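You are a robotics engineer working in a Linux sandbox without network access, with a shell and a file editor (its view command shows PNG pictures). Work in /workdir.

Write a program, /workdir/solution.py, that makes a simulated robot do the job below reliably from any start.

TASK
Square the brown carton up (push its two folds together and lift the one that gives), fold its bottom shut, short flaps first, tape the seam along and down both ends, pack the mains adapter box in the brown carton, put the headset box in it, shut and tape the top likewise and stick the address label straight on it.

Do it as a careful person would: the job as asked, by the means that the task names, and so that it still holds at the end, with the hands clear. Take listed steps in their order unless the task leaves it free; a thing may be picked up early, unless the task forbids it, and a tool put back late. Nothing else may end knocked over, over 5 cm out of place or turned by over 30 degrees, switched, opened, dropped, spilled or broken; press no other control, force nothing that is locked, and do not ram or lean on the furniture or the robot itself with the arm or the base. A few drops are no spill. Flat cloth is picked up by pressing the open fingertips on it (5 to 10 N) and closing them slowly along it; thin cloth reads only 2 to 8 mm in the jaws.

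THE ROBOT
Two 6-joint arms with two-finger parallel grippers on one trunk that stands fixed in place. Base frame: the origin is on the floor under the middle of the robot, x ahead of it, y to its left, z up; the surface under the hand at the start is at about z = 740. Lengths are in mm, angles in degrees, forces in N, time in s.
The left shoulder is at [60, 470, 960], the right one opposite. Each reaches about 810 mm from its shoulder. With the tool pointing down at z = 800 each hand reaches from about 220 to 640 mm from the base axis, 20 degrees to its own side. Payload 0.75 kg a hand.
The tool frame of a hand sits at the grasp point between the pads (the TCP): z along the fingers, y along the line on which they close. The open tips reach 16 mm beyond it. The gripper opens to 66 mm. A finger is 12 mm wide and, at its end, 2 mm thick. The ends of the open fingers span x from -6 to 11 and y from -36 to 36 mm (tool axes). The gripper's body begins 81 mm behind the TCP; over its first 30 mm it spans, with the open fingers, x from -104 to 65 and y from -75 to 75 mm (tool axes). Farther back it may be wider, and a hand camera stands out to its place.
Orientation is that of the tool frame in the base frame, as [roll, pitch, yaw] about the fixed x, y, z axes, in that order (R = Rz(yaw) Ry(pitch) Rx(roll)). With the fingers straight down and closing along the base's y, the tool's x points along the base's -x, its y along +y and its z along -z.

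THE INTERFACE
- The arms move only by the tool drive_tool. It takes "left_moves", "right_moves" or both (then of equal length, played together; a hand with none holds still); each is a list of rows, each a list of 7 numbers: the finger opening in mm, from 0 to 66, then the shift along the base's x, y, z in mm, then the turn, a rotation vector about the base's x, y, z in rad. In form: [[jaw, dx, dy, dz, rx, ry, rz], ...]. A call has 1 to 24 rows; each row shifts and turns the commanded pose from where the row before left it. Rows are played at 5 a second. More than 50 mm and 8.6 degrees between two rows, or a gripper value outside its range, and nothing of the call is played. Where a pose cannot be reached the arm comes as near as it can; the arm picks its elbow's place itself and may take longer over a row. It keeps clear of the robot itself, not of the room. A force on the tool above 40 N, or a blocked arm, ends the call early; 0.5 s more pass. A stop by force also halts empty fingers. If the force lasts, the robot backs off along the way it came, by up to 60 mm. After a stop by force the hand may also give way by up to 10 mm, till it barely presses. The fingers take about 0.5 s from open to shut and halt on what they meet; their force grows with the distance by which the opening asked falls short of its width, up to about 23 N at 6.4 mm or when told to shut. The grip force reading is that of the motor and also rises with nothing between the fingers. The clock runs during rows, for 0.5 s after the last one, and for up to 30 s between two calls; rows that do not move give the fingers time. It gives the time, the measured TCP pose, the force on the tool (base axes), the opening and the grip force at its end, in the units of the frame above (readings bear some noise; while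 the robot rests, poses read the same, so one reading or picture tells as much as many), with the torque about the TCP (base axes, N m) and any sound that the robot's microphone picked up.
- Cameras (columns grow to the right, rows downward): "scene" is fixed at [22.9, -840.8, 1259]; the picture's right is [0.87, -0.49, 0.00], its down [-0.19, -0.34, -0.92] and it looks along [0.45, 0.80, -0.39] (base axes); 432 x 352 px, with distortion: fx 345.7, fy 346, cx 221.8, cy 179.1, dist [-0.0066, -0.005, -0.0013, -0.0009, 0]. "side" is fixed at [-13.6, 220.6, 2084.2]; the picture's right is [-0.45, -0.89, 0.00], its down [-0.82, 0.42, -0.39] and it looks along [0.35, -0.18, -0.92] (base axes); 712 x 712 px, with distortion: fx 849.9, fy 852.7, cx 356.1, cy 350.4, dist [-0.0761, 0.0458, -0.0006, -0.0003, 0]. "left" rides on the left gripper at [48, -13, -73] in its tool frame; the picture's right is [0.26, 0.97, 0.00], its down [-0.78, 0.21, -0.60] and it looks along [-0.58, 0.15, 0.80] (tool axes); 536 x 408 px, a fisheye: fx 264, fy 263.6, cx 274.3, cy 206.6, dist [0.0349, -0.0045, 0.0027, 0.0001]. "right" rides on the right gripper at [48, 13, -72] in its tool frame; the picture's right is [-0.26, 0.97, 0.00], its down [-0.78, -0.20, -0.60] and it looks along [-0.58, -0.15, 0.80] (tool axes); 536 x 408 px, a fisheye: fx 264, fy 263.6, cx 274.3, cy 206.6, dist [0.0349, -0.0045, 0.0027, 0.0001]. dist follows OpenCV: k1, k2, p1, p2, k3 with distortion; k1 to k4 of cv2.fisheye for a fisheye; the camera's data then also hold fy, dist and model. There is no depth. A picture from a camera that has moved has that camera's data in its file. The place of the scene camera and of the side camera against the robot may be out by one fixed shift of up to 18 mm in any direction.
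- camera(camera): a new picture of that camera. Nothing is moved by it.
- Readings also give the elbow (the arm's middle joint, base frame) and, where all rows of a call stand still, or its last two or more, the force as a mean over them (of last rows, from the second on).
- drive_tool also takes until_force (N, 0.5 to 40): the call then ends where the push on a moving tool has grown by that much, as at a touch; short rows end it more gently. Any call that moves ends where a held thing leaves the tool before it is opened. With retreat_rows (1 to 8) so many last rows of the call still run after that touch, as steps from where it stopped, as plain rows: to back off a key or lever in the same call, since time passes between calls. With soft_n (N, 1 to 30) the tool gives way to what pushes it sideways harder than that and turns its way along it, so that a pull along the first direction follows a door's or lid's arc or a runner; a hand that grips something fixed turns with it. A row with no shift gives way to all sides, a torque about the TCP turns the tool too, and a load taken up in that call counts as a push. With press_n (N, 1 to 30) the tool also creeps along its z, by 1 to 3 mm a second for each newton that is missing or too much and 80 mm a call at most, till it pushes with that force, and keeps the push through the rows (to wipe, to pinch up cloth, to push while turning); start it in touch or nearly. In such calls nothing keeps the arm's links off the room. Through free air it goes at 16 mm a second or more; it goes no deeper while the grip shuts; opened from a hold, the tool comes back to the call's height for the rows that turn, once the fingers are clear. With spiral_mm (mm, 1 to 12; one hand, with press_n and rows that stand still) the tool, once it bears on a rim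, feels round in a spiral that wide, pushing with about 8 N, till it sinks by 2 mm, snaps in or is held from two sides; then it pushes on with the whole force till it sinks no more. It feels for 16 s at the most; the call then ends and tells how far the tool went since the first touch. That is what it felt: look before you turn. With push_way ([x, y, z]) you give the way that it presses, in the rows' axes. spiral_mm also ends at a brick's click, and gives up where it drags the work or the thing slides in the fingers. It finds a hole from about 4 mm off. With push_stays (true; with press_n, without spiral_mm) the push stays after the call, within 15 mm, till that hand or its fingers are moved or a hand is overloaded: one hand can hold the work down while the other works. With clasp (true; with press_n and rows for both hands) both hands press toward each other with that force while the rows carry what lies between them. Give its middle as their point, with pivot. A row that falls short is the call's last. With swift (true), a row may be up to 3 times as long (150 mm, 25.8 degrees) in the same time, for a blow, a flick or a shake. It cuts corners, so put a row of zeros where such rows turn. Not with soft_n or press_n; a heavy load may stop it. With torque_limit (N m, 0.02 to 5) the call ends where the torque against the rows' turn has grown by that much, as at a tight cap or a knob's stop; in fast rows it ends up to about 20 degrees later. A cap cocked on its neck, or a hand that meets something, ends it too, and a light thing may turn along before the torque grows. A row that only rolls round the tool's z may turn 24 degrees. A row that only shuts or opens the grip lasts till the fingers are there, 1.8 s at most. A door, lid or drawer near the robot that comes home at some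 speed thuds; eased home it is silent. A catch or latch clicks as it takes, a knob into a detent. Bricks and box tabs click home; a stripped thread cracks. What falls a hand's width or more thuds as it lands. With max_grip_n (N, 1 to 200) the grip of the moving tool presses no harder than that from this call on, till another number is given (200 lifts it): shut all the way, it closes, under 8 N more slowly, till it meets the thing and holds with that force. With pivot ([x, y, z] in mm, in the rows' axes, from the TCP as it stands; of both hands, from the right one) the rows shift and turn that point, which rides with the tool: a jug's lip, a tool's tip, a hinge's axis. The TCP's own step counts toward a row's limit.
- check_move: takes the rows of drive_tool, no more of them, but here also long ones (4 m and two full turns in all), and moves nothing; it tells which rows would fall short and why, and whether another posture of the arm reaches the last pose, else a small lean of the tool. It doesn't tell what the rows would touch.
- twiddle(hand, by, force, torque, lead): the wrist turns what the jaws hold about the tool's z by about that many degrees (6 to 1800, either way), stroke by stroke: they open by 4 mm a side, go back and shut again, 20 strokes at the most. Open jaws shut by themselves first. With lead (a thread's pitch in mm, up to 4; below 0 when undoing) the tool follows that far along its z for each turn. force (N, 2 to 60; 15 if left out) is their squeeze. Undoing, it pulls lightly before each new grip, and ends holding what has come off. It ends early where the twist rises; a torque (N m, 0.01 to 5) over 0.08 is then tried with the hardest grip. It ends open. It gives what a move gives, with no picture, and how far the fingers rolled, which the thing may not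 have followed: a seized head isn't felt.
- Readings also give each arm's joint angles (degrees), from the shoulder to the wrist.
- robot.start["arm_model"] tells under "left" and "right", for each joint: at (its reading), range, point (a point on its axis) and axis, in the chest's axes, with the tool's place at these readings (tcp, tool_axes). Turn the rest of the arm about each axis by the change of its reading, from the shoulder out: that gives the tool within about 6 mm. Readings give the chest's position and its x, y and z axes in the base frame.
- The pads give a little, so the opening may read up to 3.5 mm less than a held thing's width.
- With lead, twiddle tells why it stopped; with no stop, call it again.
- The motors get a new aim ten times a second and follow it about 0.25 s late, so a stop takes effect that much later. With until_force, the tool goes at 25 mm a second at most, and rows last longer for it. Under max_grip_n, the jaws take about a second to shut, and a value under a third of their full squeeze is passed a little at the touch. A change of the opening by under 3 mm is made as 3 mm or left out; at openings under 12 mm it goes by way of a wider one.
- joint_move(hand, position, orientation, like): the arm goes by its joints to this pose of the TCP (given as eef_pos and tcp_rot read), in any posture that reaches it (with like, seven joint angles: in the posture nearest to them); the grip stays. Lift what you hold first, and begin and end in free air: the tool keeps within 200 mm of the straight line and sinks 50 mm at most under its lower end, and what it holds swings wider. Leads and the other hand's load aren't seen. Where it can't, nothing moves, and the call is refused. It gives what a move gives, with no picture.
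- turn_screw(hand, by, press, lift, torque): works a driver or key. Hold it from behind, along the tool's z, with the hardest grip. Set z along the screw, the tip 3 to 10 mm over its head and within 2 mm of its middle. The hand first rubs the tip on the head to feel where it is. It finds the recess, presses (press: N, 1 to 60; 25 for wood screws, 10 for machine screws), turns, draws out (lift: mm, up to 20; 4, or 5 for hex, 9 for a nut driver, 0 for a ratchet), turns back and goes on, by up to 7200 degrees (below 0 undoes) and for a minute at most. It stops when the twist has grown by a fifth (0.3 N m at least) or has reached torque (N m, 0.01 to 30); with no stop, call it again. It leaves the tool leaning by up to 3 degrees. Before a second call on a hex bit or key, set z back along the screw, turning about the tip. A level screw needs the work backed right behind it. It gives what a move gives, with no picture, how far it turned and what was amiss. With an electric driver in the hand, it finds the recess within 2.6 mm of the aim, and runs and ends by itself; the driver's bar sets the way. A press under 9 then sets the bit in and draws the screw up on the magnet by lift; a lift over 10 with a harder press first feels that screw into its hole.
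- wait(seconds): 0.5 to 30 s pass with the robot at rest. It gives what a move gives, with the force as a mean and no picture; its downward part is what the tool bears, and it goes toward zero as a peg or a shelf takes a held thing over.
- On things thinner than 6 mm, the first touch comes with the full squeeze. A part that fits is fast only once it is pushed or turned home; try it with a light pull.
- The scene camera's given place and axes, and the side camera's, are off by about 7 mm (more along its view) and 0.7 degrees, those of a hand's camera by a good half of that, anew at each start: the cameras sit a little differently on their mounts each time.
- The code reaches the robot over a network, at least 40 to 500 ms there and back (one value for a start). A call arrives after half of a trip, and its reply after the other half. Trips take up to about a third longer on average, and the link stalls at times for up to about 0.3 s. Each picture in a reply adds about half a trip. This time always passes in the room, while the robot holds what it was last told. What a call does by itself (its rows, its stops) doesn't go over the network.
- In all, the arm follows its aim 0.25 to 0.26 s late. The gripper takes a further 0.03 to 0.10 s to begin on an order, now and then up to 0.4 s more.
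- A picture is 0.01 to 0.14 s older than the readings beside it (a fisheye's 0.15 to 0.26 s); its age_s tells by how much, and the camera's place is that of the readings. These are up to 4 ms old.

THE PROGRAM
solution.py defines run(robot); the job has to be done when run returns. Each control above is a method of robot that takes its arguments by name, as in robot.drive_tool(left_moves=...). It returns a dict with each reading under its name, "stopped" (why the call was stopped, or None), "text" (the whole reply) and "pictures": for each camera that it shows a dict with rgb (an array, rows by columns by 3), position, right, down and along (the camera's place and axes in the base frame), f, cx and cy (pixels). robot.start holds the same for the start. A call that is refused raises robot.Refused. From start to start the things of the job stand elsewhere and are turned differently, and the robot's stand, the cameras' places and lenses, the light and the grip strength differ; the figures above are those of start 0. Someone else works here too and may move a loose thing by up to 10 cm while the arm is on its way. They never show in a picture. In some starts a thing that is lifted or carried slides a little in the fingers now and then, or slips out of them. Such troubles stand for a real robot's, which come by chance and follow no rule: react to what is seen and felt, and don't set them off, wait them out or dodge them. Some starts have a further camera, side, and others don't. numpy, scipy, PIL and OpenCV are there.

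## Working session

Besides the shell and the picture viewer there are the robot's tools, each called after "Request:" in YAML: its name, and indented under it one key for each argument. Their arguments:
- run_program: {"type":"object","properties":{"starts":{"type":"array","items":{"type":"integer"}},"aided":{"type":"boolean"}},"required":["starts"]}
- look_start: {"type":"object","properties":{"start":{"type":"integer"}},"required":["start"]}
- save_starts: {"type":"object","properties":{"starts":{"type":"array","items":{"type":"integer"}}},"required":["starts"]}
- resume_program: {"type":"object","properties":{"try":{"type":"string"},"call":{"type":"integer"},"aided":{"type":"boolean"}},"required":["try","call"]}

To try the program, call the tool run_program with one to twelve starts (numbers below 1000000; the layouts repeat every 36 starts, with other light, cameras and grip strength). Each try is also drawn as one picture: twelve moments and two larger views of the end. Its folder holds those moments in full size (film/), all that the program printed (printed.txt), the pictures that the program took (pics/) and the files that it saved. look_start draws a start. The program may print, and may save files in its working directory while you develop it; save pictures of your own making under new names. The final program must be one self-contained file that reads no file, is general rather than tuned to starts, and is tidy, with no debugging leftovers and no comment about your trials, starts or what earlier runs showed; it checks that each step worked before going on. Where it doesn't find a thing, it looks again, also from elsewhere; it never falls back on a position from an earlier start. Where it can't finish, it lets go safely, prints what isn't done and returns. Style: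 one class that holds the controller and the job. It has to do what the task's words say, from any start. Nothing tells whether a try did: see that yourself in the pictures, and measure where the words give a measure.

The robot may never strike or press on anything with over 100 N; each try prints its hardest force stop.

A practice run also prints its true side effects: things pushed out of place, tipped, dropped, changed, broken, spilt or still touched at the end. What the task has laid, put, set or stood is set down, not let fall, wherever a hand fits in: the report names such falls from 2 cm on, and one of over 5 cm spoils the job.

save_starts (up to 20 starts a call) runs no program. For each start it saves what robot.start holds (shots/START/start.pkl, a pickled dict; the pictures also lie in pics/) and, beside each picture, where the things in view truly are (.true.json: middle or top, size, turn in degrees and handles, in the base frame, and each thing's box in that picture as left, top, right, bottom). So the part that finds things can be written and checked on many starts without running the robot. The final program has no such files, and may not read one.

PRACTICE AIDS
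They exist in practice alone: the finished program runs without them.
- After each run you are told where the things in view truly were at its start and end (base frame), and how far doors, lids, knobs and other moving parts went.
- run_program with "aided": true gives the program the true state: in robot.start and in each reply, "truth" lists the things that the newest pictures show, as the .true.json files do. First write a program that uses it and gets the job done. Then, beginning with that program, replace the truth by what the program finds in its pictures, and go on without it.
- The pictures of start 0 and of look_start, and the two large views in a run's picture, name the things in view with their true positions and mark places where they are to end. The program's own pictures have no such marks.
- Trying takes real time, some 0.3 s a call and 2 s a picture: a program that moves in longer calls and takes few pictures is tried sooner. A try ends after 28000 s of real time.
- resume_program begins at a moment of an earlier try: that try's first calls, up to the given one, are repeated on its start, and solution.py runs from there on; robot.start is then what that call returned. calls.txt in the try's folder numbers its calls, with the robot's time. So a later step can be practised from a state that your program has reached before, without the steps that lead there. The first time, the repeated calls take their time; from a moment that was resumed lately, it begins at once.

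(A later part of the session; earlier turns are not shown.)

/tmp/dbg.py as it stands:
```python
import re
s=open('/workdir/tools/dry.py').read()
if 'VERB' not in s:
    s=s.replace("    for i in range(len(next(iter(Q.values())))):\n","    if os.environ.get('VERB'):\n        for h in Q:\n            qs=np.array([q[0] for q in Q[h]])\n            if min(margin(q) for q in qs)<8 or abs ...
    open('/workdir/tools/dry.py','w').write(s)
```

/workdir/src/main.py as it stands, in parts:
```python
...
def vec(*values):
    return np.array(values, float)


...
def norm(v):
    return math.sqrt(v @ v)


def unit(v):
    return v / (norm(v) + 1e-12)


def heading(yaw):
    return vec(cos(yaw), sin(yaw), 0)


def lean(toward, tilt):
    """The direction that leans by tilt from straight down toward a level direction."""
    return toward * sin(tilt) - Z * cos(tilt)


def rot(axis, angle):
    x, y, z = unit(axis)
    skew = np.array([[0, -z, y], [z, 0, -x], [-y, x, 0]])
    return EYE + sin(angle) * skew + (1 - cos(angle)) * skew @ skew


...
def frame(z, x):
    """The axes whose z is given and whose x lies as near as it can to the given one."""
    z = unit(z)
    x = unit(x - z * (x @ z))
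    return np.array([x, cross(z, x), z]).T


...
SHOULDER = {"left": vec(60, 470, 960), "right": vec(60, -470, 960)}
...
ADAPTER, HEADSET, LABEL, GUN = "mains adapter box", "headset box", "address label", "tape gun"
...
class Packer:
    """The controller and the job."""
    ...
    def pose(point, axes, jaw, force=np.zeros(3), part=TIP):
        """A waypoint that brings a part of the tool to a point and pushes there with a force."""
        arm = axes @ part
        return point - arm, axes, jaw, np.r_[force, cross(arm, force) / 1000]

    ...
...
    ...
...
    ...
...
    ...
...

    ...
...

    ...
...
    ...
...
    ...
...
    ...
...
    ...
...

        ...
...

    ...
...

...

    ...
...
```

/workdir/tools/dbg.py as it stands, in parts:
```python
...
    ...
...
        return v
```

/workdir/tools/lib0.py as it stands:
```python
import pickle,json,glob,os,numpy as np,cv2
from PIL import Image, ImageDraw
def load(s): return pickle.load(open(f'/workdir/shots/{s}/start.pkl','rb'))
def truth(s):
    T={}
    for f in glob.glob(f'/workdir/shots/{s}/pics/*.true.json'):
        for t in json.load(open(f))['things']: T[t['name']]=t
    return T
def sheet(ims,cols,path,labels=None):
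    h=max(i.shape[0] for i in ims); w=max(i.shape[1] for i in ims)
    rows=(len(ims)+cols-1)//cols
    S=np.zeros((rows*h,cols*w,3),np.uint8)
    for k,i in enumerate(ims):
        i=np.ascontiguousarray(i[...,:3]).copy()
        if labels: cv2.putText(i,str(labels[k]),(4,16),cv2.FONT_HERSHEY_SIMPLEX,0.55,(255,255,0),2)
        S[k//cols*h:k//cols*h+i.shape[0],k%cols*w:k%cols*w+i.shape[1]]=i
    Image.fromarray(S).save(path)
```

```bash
    def move(self, left=None, right=None, step=30, turn=6, **options):
        """Move one hand or both along straight lines through waypoints, by about step mm a row."""
        routes = {hand: route if isinstance(route, list) else [route]
                  for hand, route in zip(HANDS, (left, right)) if route is not None}
        if self.trial is not None:
            for hand, route in routes.items():
                for waypoint in route:
                    self.imagine(hand, waypoint, self.aim[hand])
            return
        last = {hand: (*self.tool(hand), self.jaw[hand], self.push[hand]) for hand in routes}
        paths = {hand: [(self.aim[hand],)] for hand in routes}
        for goals in zip(*routes.values()):
            legs = {hand: (last[hand], goal, rotvec(goal[1] @ last[hand][1].T)) for hand, goal in zip(routes, goals)}
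            count = math.ceil(max(max(norm(b[0] - a[0]) / step, math.degrees(norm(spin)) / turn,
                                      norm(b[3][:3] - a[3][:3]) / 2.5, 1) for a, b, spin in legs.values()) - 1e-6)
            for hand, (a, b, spin) in legs.items():
                for t in np.arange(1, count + 1) / count:
                    axes = rot(spin, t * math.degrees(norm(spin))) @ a[1]
                    q = self.solve(hand, a[0] + t * (b[0] - a[0]), axes, paths[hand][-1][0])[0]
                    self.expect(np.abs(q - paths[hand][-1][0]).max() < 60, f"the {hand} wrist would whirl round")
                    paths[hand].append((q, b[2], a[3] + t * (b[3] - a[3])))
                last[hand] = b
        self.play({hand: path[1:] for hand, path in paths.items()}, **options)

    def both(self, waypoint, stages, **options):
        """Move both hands through waypoint(hand, *stage) for each stage."""
        self.move(*([waypoint(hand, *stage) for stage in stages] for hand in HANDS), **options)

    def swing(self, left=None, right=None):
        """Go by the joints through free air, arching over what stands in the way."""
        goals = {hand: goal for hand, goal in zip(HANDS, (left, right)) if goal is not None}
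        if self.trial is not None:
            for hand, goal in goals.items():
                self.imagine(hand, goal, None)
            return
        curves = {hand: self.arch(hand, self.solve(hand, *goal[:2])[0]) for hand, goal in goals.items()}
        count = 1
        for hand, curve in curves.items():
            qs = np.array([curve(t) for t in np.linspace(0, 1, 13)])
            poses = [self.tool(hand, q) for q in qs]
            count = max(count, 12 * np.abs(np.diff(qs, axis=0)).max() / 9, *(
                12 * max(norm(b[0] - a[0]) / 34, norm(rotvec(b[1] @ a[1].T)) / 0.12) for a, b in zip(poses, poses[1:])))
        times = np.arange(1, math.ceil(count) + 1) / math.ceil(count)
        self.play({hand: [(curve(t), goals[hand][2], np.zeros(6)) for t in times] for hand, curve in curves.items()})

    def arch(self, hand, goal):
        start = self.aim[hand]

        def curve(height):
            return lambda t: start + t * (goal - start) - vec(0, height * sin(180 * t), 0, 0, 0, 0)

        def cost(height):
            points = np.vstack([self.hand_points(hand, curve(height)(t), 66) for t in np.linspace(0.1, 0.9, 9)])
            return 0.3 * height + sum(max(0, 30 - room) for room in self.clearances(points, True).values())

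        return curve(min(range(0, 25, 4), key=cost))

    def settle(self):
        self.note(self.robot.wait(seconds=0.5))

    def rest_pose(self, hand):
        return self.pose(vec(300, -300 * SIDE[hand], 1040), frame(-Z, -heading(45 * SIDE[hand])), 66)

    @staticmethod
    def expect(condition, trouble):
        if not condition:
            raise RuntimeError(trouble)

    # ---------------------------------------------------------------- planning

    def hand_points(self, hand, q, jaw):
        position, axes = self.tool(hand, q)
        finger = FINGER + Y * jaw / 2
        points = [BODY, finger, finger * vec(1, -1, 1)]
        if hand == "right" and self.grip is not None:
            points.append((GUN_BODY - self.grip[0]) @ self.grip[1])
        return position + np.vstack(points) @ axes.T

    def clearances(self, points, with_carton=False):
        """How far a cloud of points keeps from each thing, the robot's stand and the leaflet."""
        solids = {name: (place, SOLIDS[name]) for name, place in self.things.items()}
        solids["stand"] = vec(0, 0, 0), [(0, 0, 182, 700, 0, 88), (60, 470, 0, 0, 130, 260), (60, -470, 0, 0, 130, 260)]
        if with_carton and self.carton is not None:
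            corners = (np.vstack([part for _, part in self.carton_shape(self.carton)]) - self.at(0, 0, 0))
            halves = np.abs(corners @ self.along).max(), np.abs(corners @ self.across).max()
            solids["carton"] = self.carton, [(0, 0, *halves, 0, corners[:, 2].max() + self.at(0, 0, 0)[2] - TABLE)]
        room = {}
        for name, (place, parts) in solids.items():
            local = (points - vec(place[0], place[1], TABLE)) @ rot(Z, place[2])
            room[name] = math.inf
            for u, v, half_u, half_v, radius, height in parts:
                out = np.abs(local[:, :2] - (u, v)) - (half_u, half_v)
                aside = np.hypot(*np.maximum(out, 0).T) + np.minimum(out.max(1), 0) - radius
                above = local[:, 2] - height
                apart = np.hypot(np.maximum(aside, 0), np.maximum(above, 0)) + np.minimum(np.maximum(aside, above), 0)
                room[name] = min(room[name], apart.min())
        if self.backdrop is not None:
            foot = np.interp(points[:, 1], *self.backdrop)
            room["leaflet"] = np.maximum(foot + 0.33 * (points[:, 2] - TABLE) - points[:, 0], points[:, 2] - 1010).min()
        return room

    def imagine(self, hand, waypoint, like):
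        q, slack = self.solve(hand, *waypoint[:2], like)
        self.aim[hand] = q
        strain = slack + max(0, 6 - self.margin(hand, q)) + 0.7 * max(0, 17 - abs(q[4]))
        self.trial["strain"] = max(self.trial["strain"], strain)
        self.trial["points"].append(self.hand_points(hand, q, waypoint[2]))

    def rehearse(self, motion, ignore=(), with_carton=False):
        """Go through a motion in thought: how awkward and cramped it is, and the room that it takes."""
        kept = dict(self.aim), self.top, self.carton, self.grip
        self.trial = trial = {"strain": 0, "points": []}
        try:
            motion()
            points = np.vstack(trial["points"])
            cost = trial["strain"]
            for name, room in self.clearances(points, with_carton).items():
                if name in ignore:
                    cost += 2 * (name in BOXES and room < 12)
                else:
                    cost += max(0, (3 if name == "stand" else 15) - room)
            return cost, points
        except RuntimeError:
            return math.inf, None
        finally:
            self.trial, (self.aim, top, carton, self.grip) = None, kept
            self.assume(carton, top)

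    def choose(self, options, motion, dislike=lambda option: 0, **rehearsal):
        """The option with which a motion goes best, and the room that the motion then takes."""
        best = math.inf, None, None
        for option in sorted(options, key=dislike):
            if dislike(option) >= best[0]:
                break
            cost, points = self.rehearse(lambda: motion(option), **rehearsal)
            if cost + dislike(option) < best[0]:
                best = cost + dislike(option), option, points
        self.expect(best[0] < math.inf, "there is no way within the arms' reach")
        return best[1:]

    def assume(self, carton, top):
        """Take the carton to be at (x, y, yaw, skew and its near, right, far and left flaps' angles)."""
        self.top = top
        self.carton = None if carton is None else np.r_[carton, np.zeros(8 - len(carton))]
        if carton is not None:
            self.along, self.across = heading(carton[2]), heading(carton[2] + 90)
        if self.trial is not None:
            blend = np.linspace(0, 1, 9)[:, None, None]
            for _, part in self.carton_shape(self.carton):
                self.trial["points"].append((part[:4] * blend + part[4:] * (1 - blend)).reshape(-1, 3))

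    def at(self, a, b, z):
        return vec(*self.carton[:2], (self.top or TABLE) + z) + a * self.along + b * self.across

    # ---------------------------------------------------------------- seeing

    def set_up_camera(self, hand):
        picture = self.robot.start["pictures"][hand]
        axes = Rotation.from_euler("xyz", self.robot.start[hand + "_tcp_rot"], degrees=True).as_matrix()
        self.mount[hand] = (axes.T @ (vec(*picture["position"]) - self.robot.start[hand + "_eef_pos"]),
                            axes.T @ np.array([picture["right"], picture["down"], picture["along"]]).T)
        lens = np.array([[picture["f"], 0, picture["cx"]], [0, picture["fy"], picture["cy"]], [0, 0, 1]])
        pinhole = np.array([[FOCAL, 0, CENTRE[0]], [0, FOCAL, CENTRE[1]], [0, 0, 1]])
        self.lens[hand] = cv2.fisheye.initUndistortRectifyMap(lens, vec(*picture["dist"]), EYE, pinhole, PICTURE,
                                                              cv2.CV_16SC2)

    def viewpoint(self, hand, target, yaw, tilt, distance, roll=0):
        """A pose from which the hand's camera sees a target clear of the fingers."""
        sight = lean(heading(yaw), tilt)
        axes = rot(sight, roll) @ frame(lean(heading(yaw), tilt - 15), -heading(yaw))
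        return self.pose(target - distance * sight, axes, 66, part=self.mount[hand][0])

    def snap(self, *hands):
        """New views: hue (log red and blue over green) and log brightness, each against the table's."""
        self.settle()
        views = []
        for hand in hands:
            rgb = self.robot.camera(camera=hand)["pictures"][hand]["rgb"]
            views.append(self.develop(hand, rgb, self.joints(hand) - self.offset[hand]))
        return views

    def develop(self, hand, rgb, read):
        flat = cv2.remap(np.ascontiguousarray(rgb), *self.lens[hand], cv2.INTER_LINEAR)
        red, green, blue = cv2.split(np.log(cv2.GaussianBlur(flat.astype(np.float32), (0, 0), 0.8) + 4))
        hue = np.stack([red - green, blue - green, np.maximum(np.maximum(red, green), blue)])
        if hand not in self.tint:
            greens = hue[:, (hue[0] < -0.05) & (hue[1] < -0.05) & (hue[2] > 4)]
            self.expect(greens.shape[1] > 3000, "the table is not in view")
            tint = np.median(greens, 1)
            for _ in range(4):
                tint = np.median(greens[:, np.hypot(greens[0] - tint[0], greens[1] - tint[1]) < 0.08], 1)
            self.tint[hand] = tint.astype(np.float32)[:, None, None]
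        return {"hand": hand, "read": read, "hue": hue - self.tint[hand]}

    @staticmethod
    def colour(view, name):
        """A map that is 1 where a view has a colour, -1 where it has not and 0 on the dark robot."""
        if name not in view:
            r, b, light = view["hue"]
            leads = {"table": lambda: (0.1 - r, r + 0.3, 0.13 - b, b + 0.2),
                     "card": lambda: (r - b - 0.31, 0.12 - b, r - 0.12),
                     "orange": lambda: (r - b - 0.76, r - 0.2, -0.2 - b),
                     "blue": lambda: (b - r - 0.3, b - 0.2),
                     "teal": lambda: ((-r - 0.35) / 2, 0.38 - b),
                     "pink": lambda: ((r - 0.55) / 2, b - 0.25),
                     "white": lambda: (light / 2 + 0.02, r - 0.07, 0.35 - r, b + 0.03, 0.35 - b)}[name]()
            level = np.clip(10 * np.minimum.reduce(leads), -1, 1)
            if name in ("teal", "pink", "white"):
                level = cv2.morphologyEx(level, cv2.MORPH_CLOSE, cv2.getStructuringElement(cv2.MORPH_ELLIPSE, (9, 9)))
            if name != "white":
                level[(light < -1.9) | ((light < -0.5) & (abs(r - 0.19) < 0.13) & (abs(b - 0.15) < 0.17))] = 0
            view[name] = level
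        return view[name]

    def eye(self, view, error=np.zeros(12)):
        """A view's camera position and axes, given further errors of the joints and of the mount."""
        hand = view["hand"]
        position, axes = self.tool(hand, view["read"] + self.offset[hand] + error[:6])
        place, turn = self.mount[hand]
        return position + axes @ (place + error[6:9]), axes @ rot(error[9:], norm(error[9:])) @ turn

    @staticmethod
    def project(points, eye, wobble=np.zeros(6)):
        seen = (points - eye[0]) @ eye[1] @ rot(wobble[3:], norm(wobble[3:])) + wobble[:3]
        return np.clip(CENTRE + FOCAL * seen[:, :2] / np.maximum(seen[:, 2:], 5), -4000, 4000)

    @staticmethod
    def outlines(parts, pixels):
        """For each colour of a shape: its silhouette, and the corners round each of its parts."""
        result, first = {}, 0
        for colour, part in parts:
            hull = first + cv2.convexHull(pixels[first:first + len(part)].astype(np.float32), returnPoints=False)[:, 0]
            if colour not in result:
                result[colour] = np.zeros(PICTURE[::-1], np.uint8), []
            cv2.fillConvexPoly(result[colour][0], np.round(8 * pixels[hull]).astype(np.int32), 1, shift=3)
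            result[colour][1].append(hull)
            first += len(part)
        return result

    def coverage(self, views, parts):
        """Pixels of a shape's silhouette that have its colour, less those that have not."""
        points, total = np.vstack([part for _, part in parts]), 0
        for view in views:
            for colour, (mask, _) in self.outlines(parts, self.project(points, self.eye(view))).items():
                total += cv2.mean(self.colour(view, colour), mask)[0] * cv2.countNonZero(mask)
        return total

    def edges(self, view, parts, pixels, reach):
        """Samples along a silhouette: two corners, the blend, the normal, and the way to the seen edge."""
        samples = []
        for colour, (mask, hulls) in self.outlines(parts, pixels).items():
            a, b = np.concatenate(hulls), np.concatenate([np.roll(hull, -1) for hull in hulls])
            length = np.hypot(*(pixels[b] - pixels[a]).T)
            count = np.minimum(length / 7 + 0.7, 80).astype(int)
            k = np.repeat(np.arange(len(a)), count)
            t = ((np.arange(len(k)) - (np.cumsum(count) - count)[k] + 0.5) / count[k])[:, None]
            a, b = a[k], b[k]
            point = pixels[a] * (1 - t) + pixels[b] * t
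            normal = (pixels[b] - pixels[a])[:, ::-1] * (1, -1) / length[k, None]
            keep = np.flatnonzero((np.abs(point - CENTRE) < CENTRE - 6).all(1))
            beyond = np.round(point[keep] + 2 * normal[keep]).astype(int)
            keep = keep[mask[beyond[:, 1], beyond[:, 0]] == 0]
            if not len(keep):
                continue
            steps = np.arange(-reach - 3, reach + 4)
            line = (point[keep, None] + steps[:, None] * normal[keep, None]).astype(np.float32)
            level = cv2.remap(self.colour(view, colour), line, None, cv2.INTER_LINEAR)
            inner, outer = level[:, 3:-4], level[:, 4:-3]
            crossing = (inner > 0) & (outer <= 0) & (level[:, :-7] > 0.3) & (level[:, 7:] < -0.3)
            way = np.where(crossing, steps[3:-4] + inner / np.maximum(inner - outer, 1e-6), np.inf)
            way = way[np.arange(len(way)), np.abs(way).argmin(1)]
            known = np.isfinite(way) | (np.abs(level[:, [reach, reach + 6]]) > 0.3).all(1)
            samples.append(np.column_stack([a[keep], b[keep], t[keep], normal[keep], way])[known])
        return np.vstack(samples) if samples else np.zeros((0, 6))

    def fit(self, views, shape, guess, spread, reaches=(24, 14, 8, 5, 4, 4), eye=None):
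        """Fit shape(values) to the edges in the views. Gives the values, and how many edge samples
        agree with them and what share that is."""
        size = len(guess)
        spread = np.r_[spread, np.tile(WOBBLE, len(views))]
        guess, moved = np.r_[guess, np.zeros(6 * len(views))], np.zeros(len(spread))
        for reach in reaches:
            values = guess + moved * spread
            trials = np.vstack([values + 0.01 * np.diag(spread), values])
            parts = shape(values[:size])
            clouds = [np.vstack([part for _, part in shape(trial[:size])]) for trial in trials[:size]]
            cloud, slopes, ways, looked = np.vstack([part for _, part in parts]), [], [], 0
            for i, view in enumerate(views):
                own = slice(size + 6 * i, size + 6 * i + 6)
                camera = eye(view, values) if eye else self.eye(view)
                pixels = self.project(cloud, camera, values[own])
                samples = self.edges(view, parts, pixels, reach)
                looked += len(samples)
                samples = samples[np.isfinite(samples[:, 5])]
                a, b, t = samples[:, 0].astype(int), samples[:, 1].astype(int), samples[:, 2:3]
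                slope = np.zeros((len(samples), len(values)))
                for j in (*range(size), *range(own.start, own.stop)):
                    shift = self.project(clouds[j] if j < size else cloud, eye(view, trials[j]) if eye else camera,
                                         trials[j, own]) - pixels
                    slope[:, j] = 100 * ((shift[a] * (1 - t) + shift[b] * t) * samples[:, 3:5]).sum(1)
                slopes.append(slope)
                ways.append(samples[:, 5])
            slope, way, step = np.vstack(slopes), np.concatenate(ways), np.zeros(len(values))
            for scale in (reach, reach / 2, reach / 3, reach / 4):
                weighted = slope.T / (1 + ((way - slope @ step) / scale) ** 2) / max(2, reach / 2) ** 2
                step = np.linalg.solve(weighted @ slope + np.eye(len(values)), weighted @ way - moved)
            moved += step
        agree = int((np.abs(way - slope @ step) < 2).sum())
        return (guess + moved * spread)[:size], agree, agree / max(looked, 1)

    def locate(self, views, shape, guesses, spread, tries=3):
        """The best fit that starts from one of the most promising guesses."""
        guesses = sorted(guesses, key=lambda guess: -self.coverage(views, shape(guess)))[:tries]
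        fits = [self.fit(views, shape, guess, spread) for guess in guesses]
        return max(fits, key=lambda fit: fit[1] * fit[2] ** 2, default=(None, 0, 0))

    def blobs(self, views, colour, z, least, most):
        """The middles of patches of a colour that, at height z, have an area within bounds."""
        found = []
        for view in views:
            count, _, stats, middles = cv2.connectedComponentsWithStats((self.colour(view, colour) > 0).astype(np.uint8))
            position, axes = self.eye(view)
            for area, middle in zip(stats[1:count, 4], middles[1:]):
                ray = axes @ np.r_[(middle - CENTRE) / FOCAL, 1]
                if area > 60 and ray[2] < -0.4:
                    depth = (z - position[2]) / ray[2]
                    point = (position + depth * ray)[:2]
                    if (least < area * (depth / FOCAL) ** 2 / -ray[2] < most and 170 < point[0] < 800
                            and -800 < point[1] < 520 and all(norm(point - other) > 25 for other in found)):
                        found.append(point)
        return found

    def carton_shape(self, carton):
        """The carton's walls and flaps; with no top height it lies on a long wall."""
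        x, y, yaw, skew = carton[:4]
        long, short = 110 * X, 75 * heading(skew)
        corners, unit_block, parts = (-long - short, long - short, long + short, short - long), grid(*[(0, 1)] * 3), []
        for i, fold in enumerate(carton[4:8]):
            a, b, half = corners[i], corners[(i + 1) % 4], 46.5 if i % 2 else 50.5
            run = unit(b - a)
            out = cross(run, Z)
            wall = np.array([b - a + 2 * run, 3.5 * out, (2 * half + (5 * (i % 2) + 1) * (self.top == UPRIGHT)) * -Z])
            parts.append(a - run + half * Z + unit_block @ wall)
            for up, angle in ((Z, fold), (-Z, 0))[:1 if self.top == UPRIGHT else 2]:
                face = cos(angle) * out + sin(angle) * up
                flap = np.array([b - a - 7 * run, 3.5 * face, 75 * (cos(angle) * up - sin(angle) * out)])
                parts.append(a + 3.5 * run + 1.75 * (out - face) + half * up + unit_block @ flap)
        if self.top is None:
            axes, middle = rot(Z, yaw) @ rot(X, 90), vec(x, y, TABLE + 3.5 + 75 * sin(skew))
        else:
            axes, middle = rot(Z, yaw), vec(x, y, self.top - 50.5)
        return [("card", middle + part @ axes.T) for part in parts]

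    @staticmethod
    def thing_shape(name, place, floor=TABLE):
        if name == GUN:
            return [(colour, placed(part, place, GUN_Z)) for colour, part in GUN_PARTS]
        if name == LABEL:
            return [("white", placed(grid((-57, 57), (-38, 38), (0,)), place, LABEL_Z + floor - TABLE))]
        colour, size = BOXES[name]
        return [(colour, placed(grid((-0.5, 0.5), (-0.5, 0.5), (0, 1)) * size, place, floor))]

    def find(self, name, views, near=None, floor=TABLE):
        """The place of a box, the label or the gun in these views, or None."""
        def shape(place):
            return self.thing_shape(name, place, floor)

        if near is not None:
            place, agree, share = self.fit(views, shape, near, vec(20, 20, 12))
            if agree > 15 and share > 0.75:
                return place
        if name == GUN:
            guesses = [np.r_[middle - (rot(Z, yaw) @ vec(39.5, 8.5, 0))[:2], yaw]
                       for middle in self.blobs(views, "orange", GUN_Z + 20, 2000, 14000) for yaw in range(-180, 180, 12)]
        else:
            colour, z = ("white", LABEL_Z + floor - TABLE) if name == LABEL else (BOXES[name][0], floor + 25)
            guesses = [np.r_[middle, yaw] for middle in self.blobs(views, colour, z, 2000, 12000)
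                       for yaw in range(-90, 90, 15)]
        if near is not None:
            guesses = [guess for guess in guesses if norm(guess[:2] - near[:2]) < 180]
        place, agree, share = self.locate(views, shape, guesses, vec(20, 20, 12), 6 if name == LABEL else 3)
        return place if agree > 15 and share > 0.6 else None

    def calibrate(self, views):
        """Find the errors of the joint readings and camera mounts from views of the flat carton."""
        def shape(values):
            return self.carton_shape(np.r_[values[:3], 2, np.zeros(4)])

        def eye(view, values):
            return self.eye(view, values[3:15] if view["hand"] == "left" else values[15:27])

        errors = vec(1.2, 0.4, 0.5, 3, 3, 3, 3, 3, 3, 0.35, 0.35, 0.35)
        values, agree, share = self.fit(views, shape, np.r_[self.carton[:3], np.zeros(24)],
                                        np.r_[40, 40, 10, errors, errors], (50, 40, 28, 18, 12, 8, 5, 4, 4), eye)
        self.expect(agree > 200 and share > 0.7, "the flat carton's outline is not clear")
        for hand, error in zip(HANDS, values[3:].reshape(2, 12)):
            place, turn = self.mount[hand]
            self.mount[hand] = place + error[6:9], rot(error[9:], norm(error[9:])) @ turn
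            self.offset[hand], self.aim[hand] = self.offset[hand] + error[:6], self.aim[hand] + error[:6]
        self.assume(np.r_[values[:3], 2], None)

    def find_flat_carton(self, views):
        def shape(place):
            return self.carton_shape(np.r_[place, 2, np.zeros(4)])

        guesses = [np.r_[middle + shift, yaw] for middle in self.blobs(views, "card", TABLE, 20000, 130000)
                   for shift in grid((-40, 0, 40), (-40, 0, 40)) for yaw in range(-170, 0, 20)]
        self.expect(guesses, "the carton is not in view")
        self.assume(np.r_[max(guesses, key=lambda guess: self.coverage(views, shape(guess))), 2], None)

    def map_table(self, views):
        """Find the table's front edge, its bare parts and the foot of what stands at its back."""
        xs, ys = np.arange(100, 900, 10), np.arange(-800, 560, 10)
        cells, votes = grid(xs, ys, (TABLE,)), []
        for view in views:
            eye = self.eye(view)
            pixels = np.where(((cells - eye[0]) @ eye[1][:, 2:] > 20), self.project(cells, eye), -9)
            votes.append(cv2.remap(self.colour(view, "table"), pixels.reshape(len(xs), -1, 2).astype(np.float32), None,
                                   cv2.INTER_LINEAR))
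        votes = np.array(votes)
        bare = cv2.morphologyEx((votes.max(0) > 0.5).astype(np.uint8), cv2.MORPH_OPEN, np.ones((3, 3), np.uint8))
        columns = bare.sum(0) > 8
        self.expect(columns.any(), "the table is not in view")
        self.edge = float(np.percentile(xs[bare.argmax(0)][columns], 30))
        self.free = cells[cv2.distanceTransform(bare, cv2.DIST_L2, 5).ravel() > 5, :2]
        hidden = (bare == 0) & (votes.sum(0) < -0.5) & (xs[:, None] > self.edge + 300) & columns
        corners = np.vstack([part for _, part in self.carton_shape(self.carton)])[:, :2]
        for middle, radius in [(self.carton[:2], 0)] + [(place[:2], 110) for place in self.things.values()]:
            hidden &= (np.hypot(*(cells[:, :2] - middle).T) > radius).reshape(hidden.shape)
        hidden = hidden.astype(np.uint8)
        outline = cv2.convexHull(((corners - (xs[0], ys[0])) / 10)[:, ::-1].round().astype(np.int32))
        cv2.fillConvexPoly(hidden, outline, 0)
        hidden = cv2.morphologyEx(hidden, cv2.MORPH_OPEN, np.ones((5, 7), np.uint8))
        self.backdrop = ys, np.where(hidden.any(0), xs[hidden.argmax(0)] - 5, 1000)

    def survey(self):
        """Look over the table, calibrate the arms on the flat carton and find the things."""
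        views = []
        for hand in HANDS:
            self.anchor(hand, self.viewpoint(hand, vec(420, -190 * SIDE[hand], TABLE), 15 * SIDE[hand], 15, 410))
        views += self.snap(*HANDS)
        self.find_flat_carton(views)
        middle = self.at(0, 0, 0)
        for left, right in (((vec(560, 100, TABLE), -30, 25, 400), (vec(470, -520, TABLE), 0, 15, 400)),
                            ((middle, -80, 42, 420), (vec(640, -330, TABLE), 15, 32, 400)),
                            ((vec(620, -60, TABLE), -35, 42, 430), (middle, 85, 42, 420)),
                            ((middle, -50, 32, 380, 55), (middle, 75, 35, 400, -55)),
                            ((middle, -85, 38, 400, -50), (middle, 40, 25, 360, 50))):
            self.swing(self.viewpoint("left", *left), self.viewpoint("right", *right))
            views += self.snap(*HANDS)
        self.calibrate(views)
        for name in (ADAPTER, HEADSET, LABEL, GUN):
            place = self.find(name, views)
            if place is not None:
                self.things[name] = place
        self.map_table(views)
E
cat > tools/dbg.py <<'E'
"""dev subclass: logs pictures+truth, checkpoints, watchdog"""
import sys,os,pickle,time,glob,threading,traceback; sys.path.insert(0,'/workdir/src')
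import main; from main import *
np.set_printoptions(precision=1,suppress=True,linewidth=200)
def watchdog(limit):
    def end(): print('WATCHDOG'); sys.stdout.flush(); os._exit(3)
    t=threading.Timer(limit,end); t.daemon=True; t.start()
class Spy:
    def __init__(s,robot,owner): s._r=robot; s._o=owner; s.start=robot.start; s.Refused=robot.Refused
    def __getattr__(s,n):
        def call(**k):
            r=getattr(s._r,n)(**k); s._o.calls+=1
            for t in r.get('truth') or []: s._o.T[t['name'].replace('brown carton ','').replace('brown ','')]=dict(t,t=r.get('time_s',s._o.reading['time_s']))
            return r
        return call
class Dbg(Packer):
    def __init__(s,robot,limit=900,load=None):
        watchdog(limit); s.T={}; s.calls=0; s.n=0; s.log=open('log.txt','w',buffering=1)
        super().__init__(Spy(robot,s)) if load is None else s.restore(robot,load)
    def restore(s,robot,load):
        s.__dict__.update(pickle.load(open(glob.glob('/workdir/runs/%s/ck_%s.pkl'%load)[0],'rb'))); s.robot=Spy(robot,s); s.reading=robot.start
    def ck(s,name):
        pickle.dump({k:v for k,v in s.__dict__.items() if k not in('robot','reading','log')},open('ck_%s.pkl'%name,'wb')); s.say('ck',name,'call',s.calls)
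    def say(s,*a): print('%4.0f'%s.reading['time_s'],*a,file=s.log)
    def develop(s,hand,rgb,read):
        v=super().develop(hand,rgb,read); s.n+=1; v['n']=s.n
        pickle.dump(dict(hand=hand,rgb=cv2.imencode('.png',np.ascontiguousarray(rgb))[1],read=read,T=dict(s.T),t=s.reading['time_s'],by=[f.name for f in traceback.extract_stack() if f.filename.endswith('main.py')],
            state={k:getattr(s,k) for k in('offset','mount','tint','top','carton','things','grip')}),open('v%03d.pkl'%s.n,'wb'))
        return v
E
cat > solution.py <<'E'
import sys; sys.path.insert(0,'/workdir/tools')
from dbg import *
def run(robot):
    s=Dbg(robot,400)
    try: s.survey()
    finally: print(s.offset,s.carton,s.things,s.edge,'cpu %.1f'%time.process_time())
    s.robot.camera(camera='scene'); s.ck('survey')
E
cat > /tmp/t.py <<'E'
import sys; sys.path.insert(0,'/workdir/tools')
from dbg import *
import geo,dev
st=pickle.load(open('/workdir/shots/17/start.pkl','rb'))
class R: start=st
s=Packer(R()); s.assume(vec(366,-75,-90,2),None)
for middle in (vec(366,-75,740),vec(330,-332,740),vec(505,-267,740),vec(421,-86,740),vec(330,-51,740),vec(456,-313,740)):
    o=''
    for left, right in (((vec(420,190,740),-15,15,410),(vec(420,-190,740),15,15,410)),((vec(560, 100, TABLE), -30, 25, 400), (vec(470, -520, TABLE), 0, 15, 400)),
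                            ((middle, -80, 42, 420), (vec(640, -330, TABLE), 15, 32, 400)),
                            ((vec(620, -60, TABLE), -35, 42, 430), (middle, 85, 42, 420)),
                            ((middle, -50, 32, 380, 55), (middle, 75, 35, 400, -55)),
                            ((middle, -85, 38, 400, -50), (middle, 40, 25, 360, 50))):
        try:
            Q={h:s.solve(h,*s.viewpoint(h,*a)[:2]) for h,a in zip(HANDS,(left,right))}
            g=geo.gap(*[geo.armpts(h,Q[h][0],66) for h in HANDS])
            if middle[1]==-75: print(Q,g)
            o+=' %d/%d/%d'%(Q['left'][1],Q['right'][1],g[0])
        except RuntimeError as e: o+=' X'+str(e)[4]
    print(middle,o)
E
python3 /tmp/t.py
```

```text
{'left': (array([39.5,  7.3, 80.1, -0. , 92.6, 24.5]), 0), 'right': (array([39.3,  7.3, 80. ,  0. , 92.6, 24.3]), 0)} (272, 'rail', 'rail')
{'left': (array([37. , 24.4, 60.3, -1.2, 85.4,  7. ]), 0), 'right': (array([-10.1,   0. ,  91.1,   0. ,  88.9, -10.1]), 0)} (549, 'rail', 'rail')
{'left': (array([ 43.2,   2.7, 100.6,  19.2,  55.9, -44.7]), 0), 'right': (array([10.9,  7. , 89.7,  1.3, 66.3, -4.5]), 0)} (410, 'housing', 'rail')
{'left': (array([47.3, 22.6, 71. , -6.4, 60. , 14.2]), 0), 'right': (array([ 18.6,  -7.6, 112.6,  27.1,  66. , -75.6]), 0)} (250, 'rail', 'housing')
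{'left': (array([ 73.4,  16. ,  82.8, -22.3,  66.1, -21.7]), 0), 'right': (array([ 42.6, -18.3, 122.4,   4.1,  47.4, -85.6]), 0)} (97, 'housing', 'housing')
{'left': (array([ 36.4,  16.2,  86. ,  30.6,  70.3, -11.1]), 0), 'right': (array([ 46.4,  -4. , 109.3,  11.4,  58.8,  49.3]), 0)} (217, 'rail', 'rail')
[366. -75. 740.]  0/0/272 0/0/549 0/0/410 0/0/250 0/0/97 0/0/217
[ 330. -332.  740.]  0/0/272 0/0/549 1/0/181 0/0/509 Xl 12/0/222
[ 505. -267.  740.]  0/0/272 0/0/549 13/0/217 0/0/444 Xl Xl
[421. -86. 740.]  0/0/272 0/0/549 0/0/387 0/0/257 0/0/97 0/0/217
[330. -51. 740.]  0/0/272 0/0/549 0/0/443 0/0/232 0/0/97 0/0/217
[ 456. -313.  740.]  0/0/272 0/0/549 14/0/186 0/0/484 Xl Xl
```

```bash
cd /workdir; python3 - <<'E'
s=open('src/main.py').read()
a=s.index("        sight = lean(heading(yaw), tilt)\n"); b=s.index("    def snap(")
s=s[:a]+'''        camera = target - distance * lean(heading(yaw), tilt)
        outward = (camera - SHOULDER[hand]) * vec(1, 1, 0)
        camera -= unit(outward) * max(0, norm(outward) - math.sqrt(560 ** 2 - (camera[2] - 830) ** 2))
        axes = frame(target - camera, -heading(yaw)) @ rot(Z, roll) @ rot(Y, 15)
        return self.pose(camera, axes, 66, part=self.mount[hand][0])

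'''+s[b:]
open('src/main.py','w').write(s)
E
python3 /tmp/t.py | tail -6
```

```text
[366. -75. 740.]  0/0/272 0/0/549 0/0/410 0/0/250 0/0/97 0/0/217
[ 330. -332.  740.]  0/0/272 0/0/549 0/0/243 0/0/509 0/0/274 0/0/297
[ 505. -267.  740.]  0/0/272 0/0/549 0/0/285 0/0/444 0/0/263 0/0/311
[421. -86. 740.]  0/0/272 0/0/549 0/0/387 0/0/257 0/0/97 0/0/217
[330. -51. 740.]  0/0/272 0/0/549 0/0/443 0/0/232 0/0/97 0/0/217
[ 456. -313.  740.]  0/0/272 0/0/549 0/0/264 0/0/484 0/0/289 0/0/323
```

Request:
run_program:
  starts: [17,12]
  aided: true

```text
start 17: the program ran to its end; ended at 40 s after 26 calls; force stops 0; side effects: none; picture: runs/074_start17/film.png
truly, at the start (base frame, mm): brown carton middle [366.0, 0.0, 742.0], turned -90.0 degrees; mains adapter box middle [370.0, 208.0, 758.0], turned -178.0 degrees; brown carton inside top [321.0, 0.0, 818.0], turned -90.0 degrees; headset box middle [370.0, 327.0, 756.0], turned 116.0 degrees; address label middle [481.0, 255.0, 815.0], turned -90.0 degrees; brown carton front bottom flap middle [277.0, 0.0, 742.0], turned to 0.0 degrees (shut 90.0, open 0.0); brown carton left bottom flap middle [281.0, 35.0, 748.0], turned to 0.0 degrees (shut 90.0, open 0.0); brown carton left wall middle [366.0, 35.0, 748.0], turned to 2.0 degrees (shut 90.0, open 0.0); brown carton back bottom flap middle [277.0, -150.0, 751.0], turned to 0.0 degrees (shut 90.0, open 0.0); brown carton back wall middle [366.0, -150.0, 751.0], turned to 178.0 degrees (shut 90.0, open 0.0); brown carton left top flap middle [451.0, 35.0, 748.0], turned to 0.0 degrees (shut 90.0, open 0.0); brown carton front top flap middle [455.0, 0.0, 742.0], turned to 0.0 degrees (shut 90.0, open 0.0); brown carton back top flap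 middle [455.0, -150.0, 751.0], turned to 0.0 degrees (shut 90.0, open 0.0); label feeder middle [507.0, 255.0, 777.0], turned -90.0 degrees; blue tape gun middle [400.0, -411.0, 769.0], turned 10.0 degrees
truly, at the end (base frame, mm): brown carton middle [366.0, 0.0, 742.0], turned -90.0 degrees; mains adapter box middle [370.0, 208.0, 758.0], turned -178.0 degrees; brown carton inside top [321.0, 0.0, 818.0], turned -90.0 degrees; headset box middle [370.0, 327.0, 756.0], turned 116.0 degrees; address label middle [481.0, 255.0, 815.0], turned -90.0 degrees; brown carton back bottom flap middle [277.0, -150.0, 751.0], turned to 0.0 degrees (shut 90.0, open 0.0); brown carton back wall middle [366.0, -150.0, 751.0], turned to 178.0 degrees (shut 90.0, open 0.0); brown carton left wall middle [366.0, 35.0, 748.0], turned to 2.0 degrees (shut 90.0, open 0.0); brown carton left bottom flap middle [281.0, 35.0, 748.0], turned to 0.0 degrees (shut 90.0, open 0.0); brown carton left top flap middle [451.0, 35.0, 748.0], turned to 0.0 degrees (shut 90.0, open 0.0); brown carton front bottom flap middle [277.0, 0.0, 742.0], turned to 0.0 degrees (shut 90.0, open 0.0); brown carton back top flap middle [455.0, -150.0, 751.0], turned to 0.0 degrees (shut 90.0, open 0.0); label feeder middle [507.0, 255.0, 777.0], turned -90.0 degrees; brown carton front top flap middle [455.0, 0.0, 742.0], turned to 0.0 degrees (shut 90.0, open 0.0); blue tape gun middle [400.0, -411.0, 769.0], turned 10.0 degrees
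truly, parts that move: brown carton front bottom flap turns from 90 (shut) to 0 (open) degrees: 0 at the start, 0 to 0 on the way, 0 at the end; brown carton left bottom flap turns from 90 (shut) to 0 (open) degrees: 0 at the start, 0 to 0 on the way, 0 at the end; brown carton left wall turns from 90 (shut) to 0 (open) degrees: 2 at the start, 2 to 2 on the way, 2 at the end; brown carton back bottom flap turns from 90 (shut) to 0 (open) degrees: 0 at the start, 0 to 0 on the way, 0 at the end; brown carton back wall turns from 90 (shut) to 0 (open) degrees: 178 at the start, 178 to 178 on the way, 178 at the end; brown carton left top flap turns from 90 (shut) to 0 (open) degrees: 0 at the start, 0 to 0 on the way, 0 at the end; brown carton front top flap turns from 90 (shut) to 0 (open) degrees: 0 at the start, 0 to 0 on the way, 0 at the end; brown carton back top flap turns from 90 (shut) to 0 (open) degrees: 0 at the start, 0 to 0 on the way, 0 at the end
{'left': array([ 1.3, -0. ,  0. , -0.7, -2.1,  1.8]), 'right': array([ 0.3,  0.1,  0.2, -4.2,  2.1, -0.1])} [364.2 -81.6 -91.    2.    0.    0.    0.    0. ] {'mains adapter box': array([373.8, 202.8,   1.2]), 'headset box': array([376.4, 322.1, -66.1]), 'address label': array([484.6, 245.4,  -1. ])} 190.0 cpu 5.4

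start 12: the program ran to its end; ended at 35 s after 26 calls; force stops 0; side effects: none; picture: runs/074_start12/film.png
truly, at the start (base frame, mm): brown carton middle [469.0, -239.0, 742.0], turned -99.0 degrees; mains adapter box middle [393.0, 15.0, 758.0], turned 46.0 degrees; brown carton inside top [425.0, -232.0, 818.0], turned -99.0 degrees; headset box middle [401.0, 141.0, 756.0], turned 1.0 degrees; address label middle [528.0, 111.0, 815.0], turned -96.0 degrees; brown carton back wall middle [447.0, -387.0, 751.0], turned to 178.0 degrees (shut 90.0, open 0.0); brown carton back top flap middle [534.0, -400.0, 751.0], turned to 0.0 degrees (shut 90.0, open 0.0); brown carton back bottom flap middle [359.0, -373.0, 751.0], turned to 0.0 degrees (shut 90.0, open 0.0); brown carton front top flap middle [557.0, -252.0, 742.0], turned to 0.0 degrees (shut 90.0, open 0.0); brown carton left wall middle [475.0, -204.0, 748.0], turned to 2.0 degrees (shut 90.0, open 0.0); brown carton left top flap middle [559.0, -217.0, 748.0], turned to 0.0 degrees (shut 90.0, open 0.0); brown carton front bottom flap middle [382.0, -225.0, 742.0], turned to 0.0 degrees (shut 90.0, open 0.0); brown carton left bottom flap middle [391.0, -191.0, 748.0], turned to 0.0 degrees (shut 90.0, open 0.0); leaflet middle [761.0, -268.0, 873.0], turned -101.0 degrees; blue tape gun middle [457.0, -643.0, 769.0], turned -6.0 degrees; label feeder middle [554.0, 108.0, 777.0], turned -96.0 degrees
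truly, at the end (base frame, mm): brown carton middle [469.0, -239.0, 742.0], turned -99.0 degrees; mains adapter box middle [393.0, 15.0, 758.0], turned 46.0 degrees; brown carton inside top [425.0, -232.0, 818.0], turned -99.0 degrees; headset box middle [401.0, 141.0, 756.0], turned 1.0 degrees; address label middle [528.0, 111.0, 815.0], turned -96.0 degrees; brown carton back wall middle [447.0, -387.0, 751.0], turned to 178.0 degrees (shut 90.0, open 0.0); brown carton back bottom flap middle [359.0, -373.0, 751.0], turned to 0.0 degrees (shut 90.0, open 0.0); brown carton back top flap middle [534.0, -400.0, 751.0], turned to 0.0 degrees (shut 90.0, open 0.0); label feeder middle [554.0, 108.0, 777.0], turned -96.0 degrees; brown carton front bottom flap middle [382.0, -225.0, 742.0], turned to 0.0 degrees (shut 90.0, open 0.0); brown carton left wall middle [475.0, -204.0, 748.0], turned to 2.0 degrees (shut 90.0, open 0.0); brown carton front top flap middle [557.0, -252.0, 742.0], turned to 0.0 degrees (shut 90.0, open 0.0); brown carton left bottom flap middle [391.0, -191.0, 748.0], turned to 0.0 degrees (shut 90.0, open 0.0); brown carton left top flap middle [559.0, -217.0, 748.0], turned to 0.0 degrees (shut 90.0, open 0.0); blue tape gun middle [457.0, -643.0, 769.0], turned -6.0 degrees; leaflet middle [761.0, -268.0, 873.0], turned -101.0 degrees
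truly, parts that move: brown carton back wall turns from 90 (shut) to 0 (open) degrees: 178 at the start, 178 to 178 on the way, 178 at the end; brown carton back top flap turns from 90 (shut) to 0 (open) degrees: 0 at the start, 0 to 0 on the way, 0 at the end; brown carton back bottom flap turns from 90 (shut) to 0 (open) degrees: 0 at the start, 0 to 0 on the way, 0 at the end; brown carton front top flap turns from 90 (shut) to 0 (open) degrees: 0 at the start, 0 to 0 on the way, 0 at the end; brown carton left wall turns from 90 (shut) to 0 (open) degrees: 2 at the start, 2 to 2 on the way, 2 at the end; brown carton left top flap turns from 90 (shut) to 0 (open) degrees: 0 at the start, 0 to 0 on the way, 0 at the end; brown carton front bottom flap turns from 90 (shut) to 0 (open) degrees: 0 at the start, 0 to 0 on the way, 0 at the end; brown carton left bottom flap turns from 90 (shut) to 0 (open) degrees: 0 at the start, 0 to 0 on the way, 0 at the end
{'left': array([ 1.6, -0. ,  0.2, -2.9, -1.7, -3.8]), 'right': array([-1.9,  0.2,  0. ,  1.9,  3.6, -0.1])} [ 452.  -319.9 -100.     2.     0.     0.     0.     0. ] {'mains adapter box': array([393.3,   8.1,  44.4]), 'headset box': array([404.2, 137.9,  -1.3]), 'address label': array([531. , 103.3,  -7. ]), 'tape gun': array([ 443.7, -655. ,   -4.8])} 230.0 cpu 4.6
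```

```bash
cd /workdir; cat > tools/rep.py <<'E'
"""offline replay helpers"""
import sys; sys.path.insert(0,'/workdir/tools')
from dbg import *
from lib0 import sheet
def opened(run,upto=None,state=True):
    d=glob.glob('/workdir/runs/%s'%run)[0]; n=int(d.split('start')[-1])%36
    st=pickle.load(open(d+'/start.pkl' if os.path.exists(d+'/start.pkl') else '/workdir/shots/%d/start.pkl'%n,'rb'))
    class R: start=st; Refused=RuntimeError
    s=Packer(R()); s.dir=d; return s
def record(s,i): return pickle.load(open(s.dir+'/v%03d.pkl'%i,'rb'))
def view(s,i,state=False):
    r=record(s,i)
    if state:
        S=r['state']; s.offset,s.mount,s.things,s.grip=S['offset'],S['mount'],S['things'],S['grip']; s.tint=dict(S['tint']); s.assume(S['carton'],S['top'])
    rgb=cv2.imdecode(r['rgb'],1); v=s.develop(r['hand'],rgb,r['read']); v['rgb']=rgb; v['rec']=r; v['n']=i; return v
def draw(s,v,parts=(),colour=None,W=480,crop=None):
    im=cv2.remap(v['rgb'],*s.lens[v['hand']],cv2.INTER_LINEAR); im=(255*(im/255.)**.8).astype(np.uint8)
    if colour: L=s.colour(v,colour); im=(im*.5+np.stack([np.maximum(L,0),0*L,np.maximum(-L,0)],-1)*127).astype(np.uint8)
    for k,P in enumerate(parts):
        px=s.project(np.vstack([p for _,p in P]),s.eye(v))
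        for c,(m,h) in s.outlines(P,px).items(): cv2.drawContours(im,cv2.findContours(m,cv2.RETR_LIST,cv2.CHAIN_APPROX_NONE)[0],-1,[(255,255,0),(0,255,255),(255,0,255)][k%3],1)
    if crop: im=im[crop[1]:crop[3],crop[0]:crop[2]]
    return cv2.resize(im,(W,W*im.shape[0]//im.shape[1]),interpolation=cv2.INTER_AREA)
def true_things(T):
    o={}
    for n,k,d in((ADAPTER,ADAPTER,0),(HEADSET,HEADSET,0),(LABEL,LABEL,90),(GUN,'blue tape gun',0)):
        if k in T: o[n]=vec(*T[k]['centre'][:2],T[k]['yaw']+d)
    return o
def true_flat(T): c=T['carton']; return np.r_[(vec(*c['centre'])+75*heading(c['yaw']))[:2],c['yaw']]
E
sed -i "s/        super().__init__(Spy(robot,s)) if load is None else s.restore(robot,load)/        if load is None: pickle.dump(robot.start,open('start.pkl','wb')); super().__init__(Spy(robot,s))\n        else: s.restore(robot,load)/" tools/dbg.py
cat > /tmp/t.py <<'E'
import sys; sys.path.insert(0,'/workdir/tools')
from rep import *
s=opened('074_start17'); V=[view(s,i) for i in range(1,13)]; T=V[-1]['rec']['T']; print(true_flat(T))
s.find_flat_carton(V[:2]); print(s.carton); s.calibrate(V); print(s.carton,s.offset)
tt=true_things(T)
sheet([draw(s,v,[s.carton_shape(s.carton),s.thing_shape(GUN,tt[GUN])],'orange' if i in(3,) else None,W=400) for i,v in enumerate(V)],4,'/workdir/view/a.png')
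print(s.blobs(V,'orange',789,2000,14000)); print(s.fit(V,lambda p:s.thing_shape(GUN,p),tt[GUN],vec(20,20,12)))
E
python3 /tmp/t.py
```

```text
[366. -75. -90.]
[334.6 -54.2 -90.    2.    0.    0.    0.    0. ]
[364.2 -81.6 -91.    2.    0.    0.    0.    0. ] {'left': array([ 1.3, -0. ,  0. , -0.7, -2.1,  1.8]), 'right': array([ 0.3,  0.1,  0.2, -4.2,  2.1, -0.1])}
[array([ 306.9, -640.2]), array([ 421.1, -792. ]), array([ 417.7, -394. ]), array([ 456.9, -352.8]), array([ 302.9, -682.7]), array([ 423.4, -340.7]), array([ 673. , -199.2]), array([ 667.5, -173.9]), array([ 397.1, -339.7]), array([ 285. , -606.2]), array([ 483. , -365.3])]
(array([ 390.7, -421.4,   11.7]), 359, 0.6468468468468469)
```

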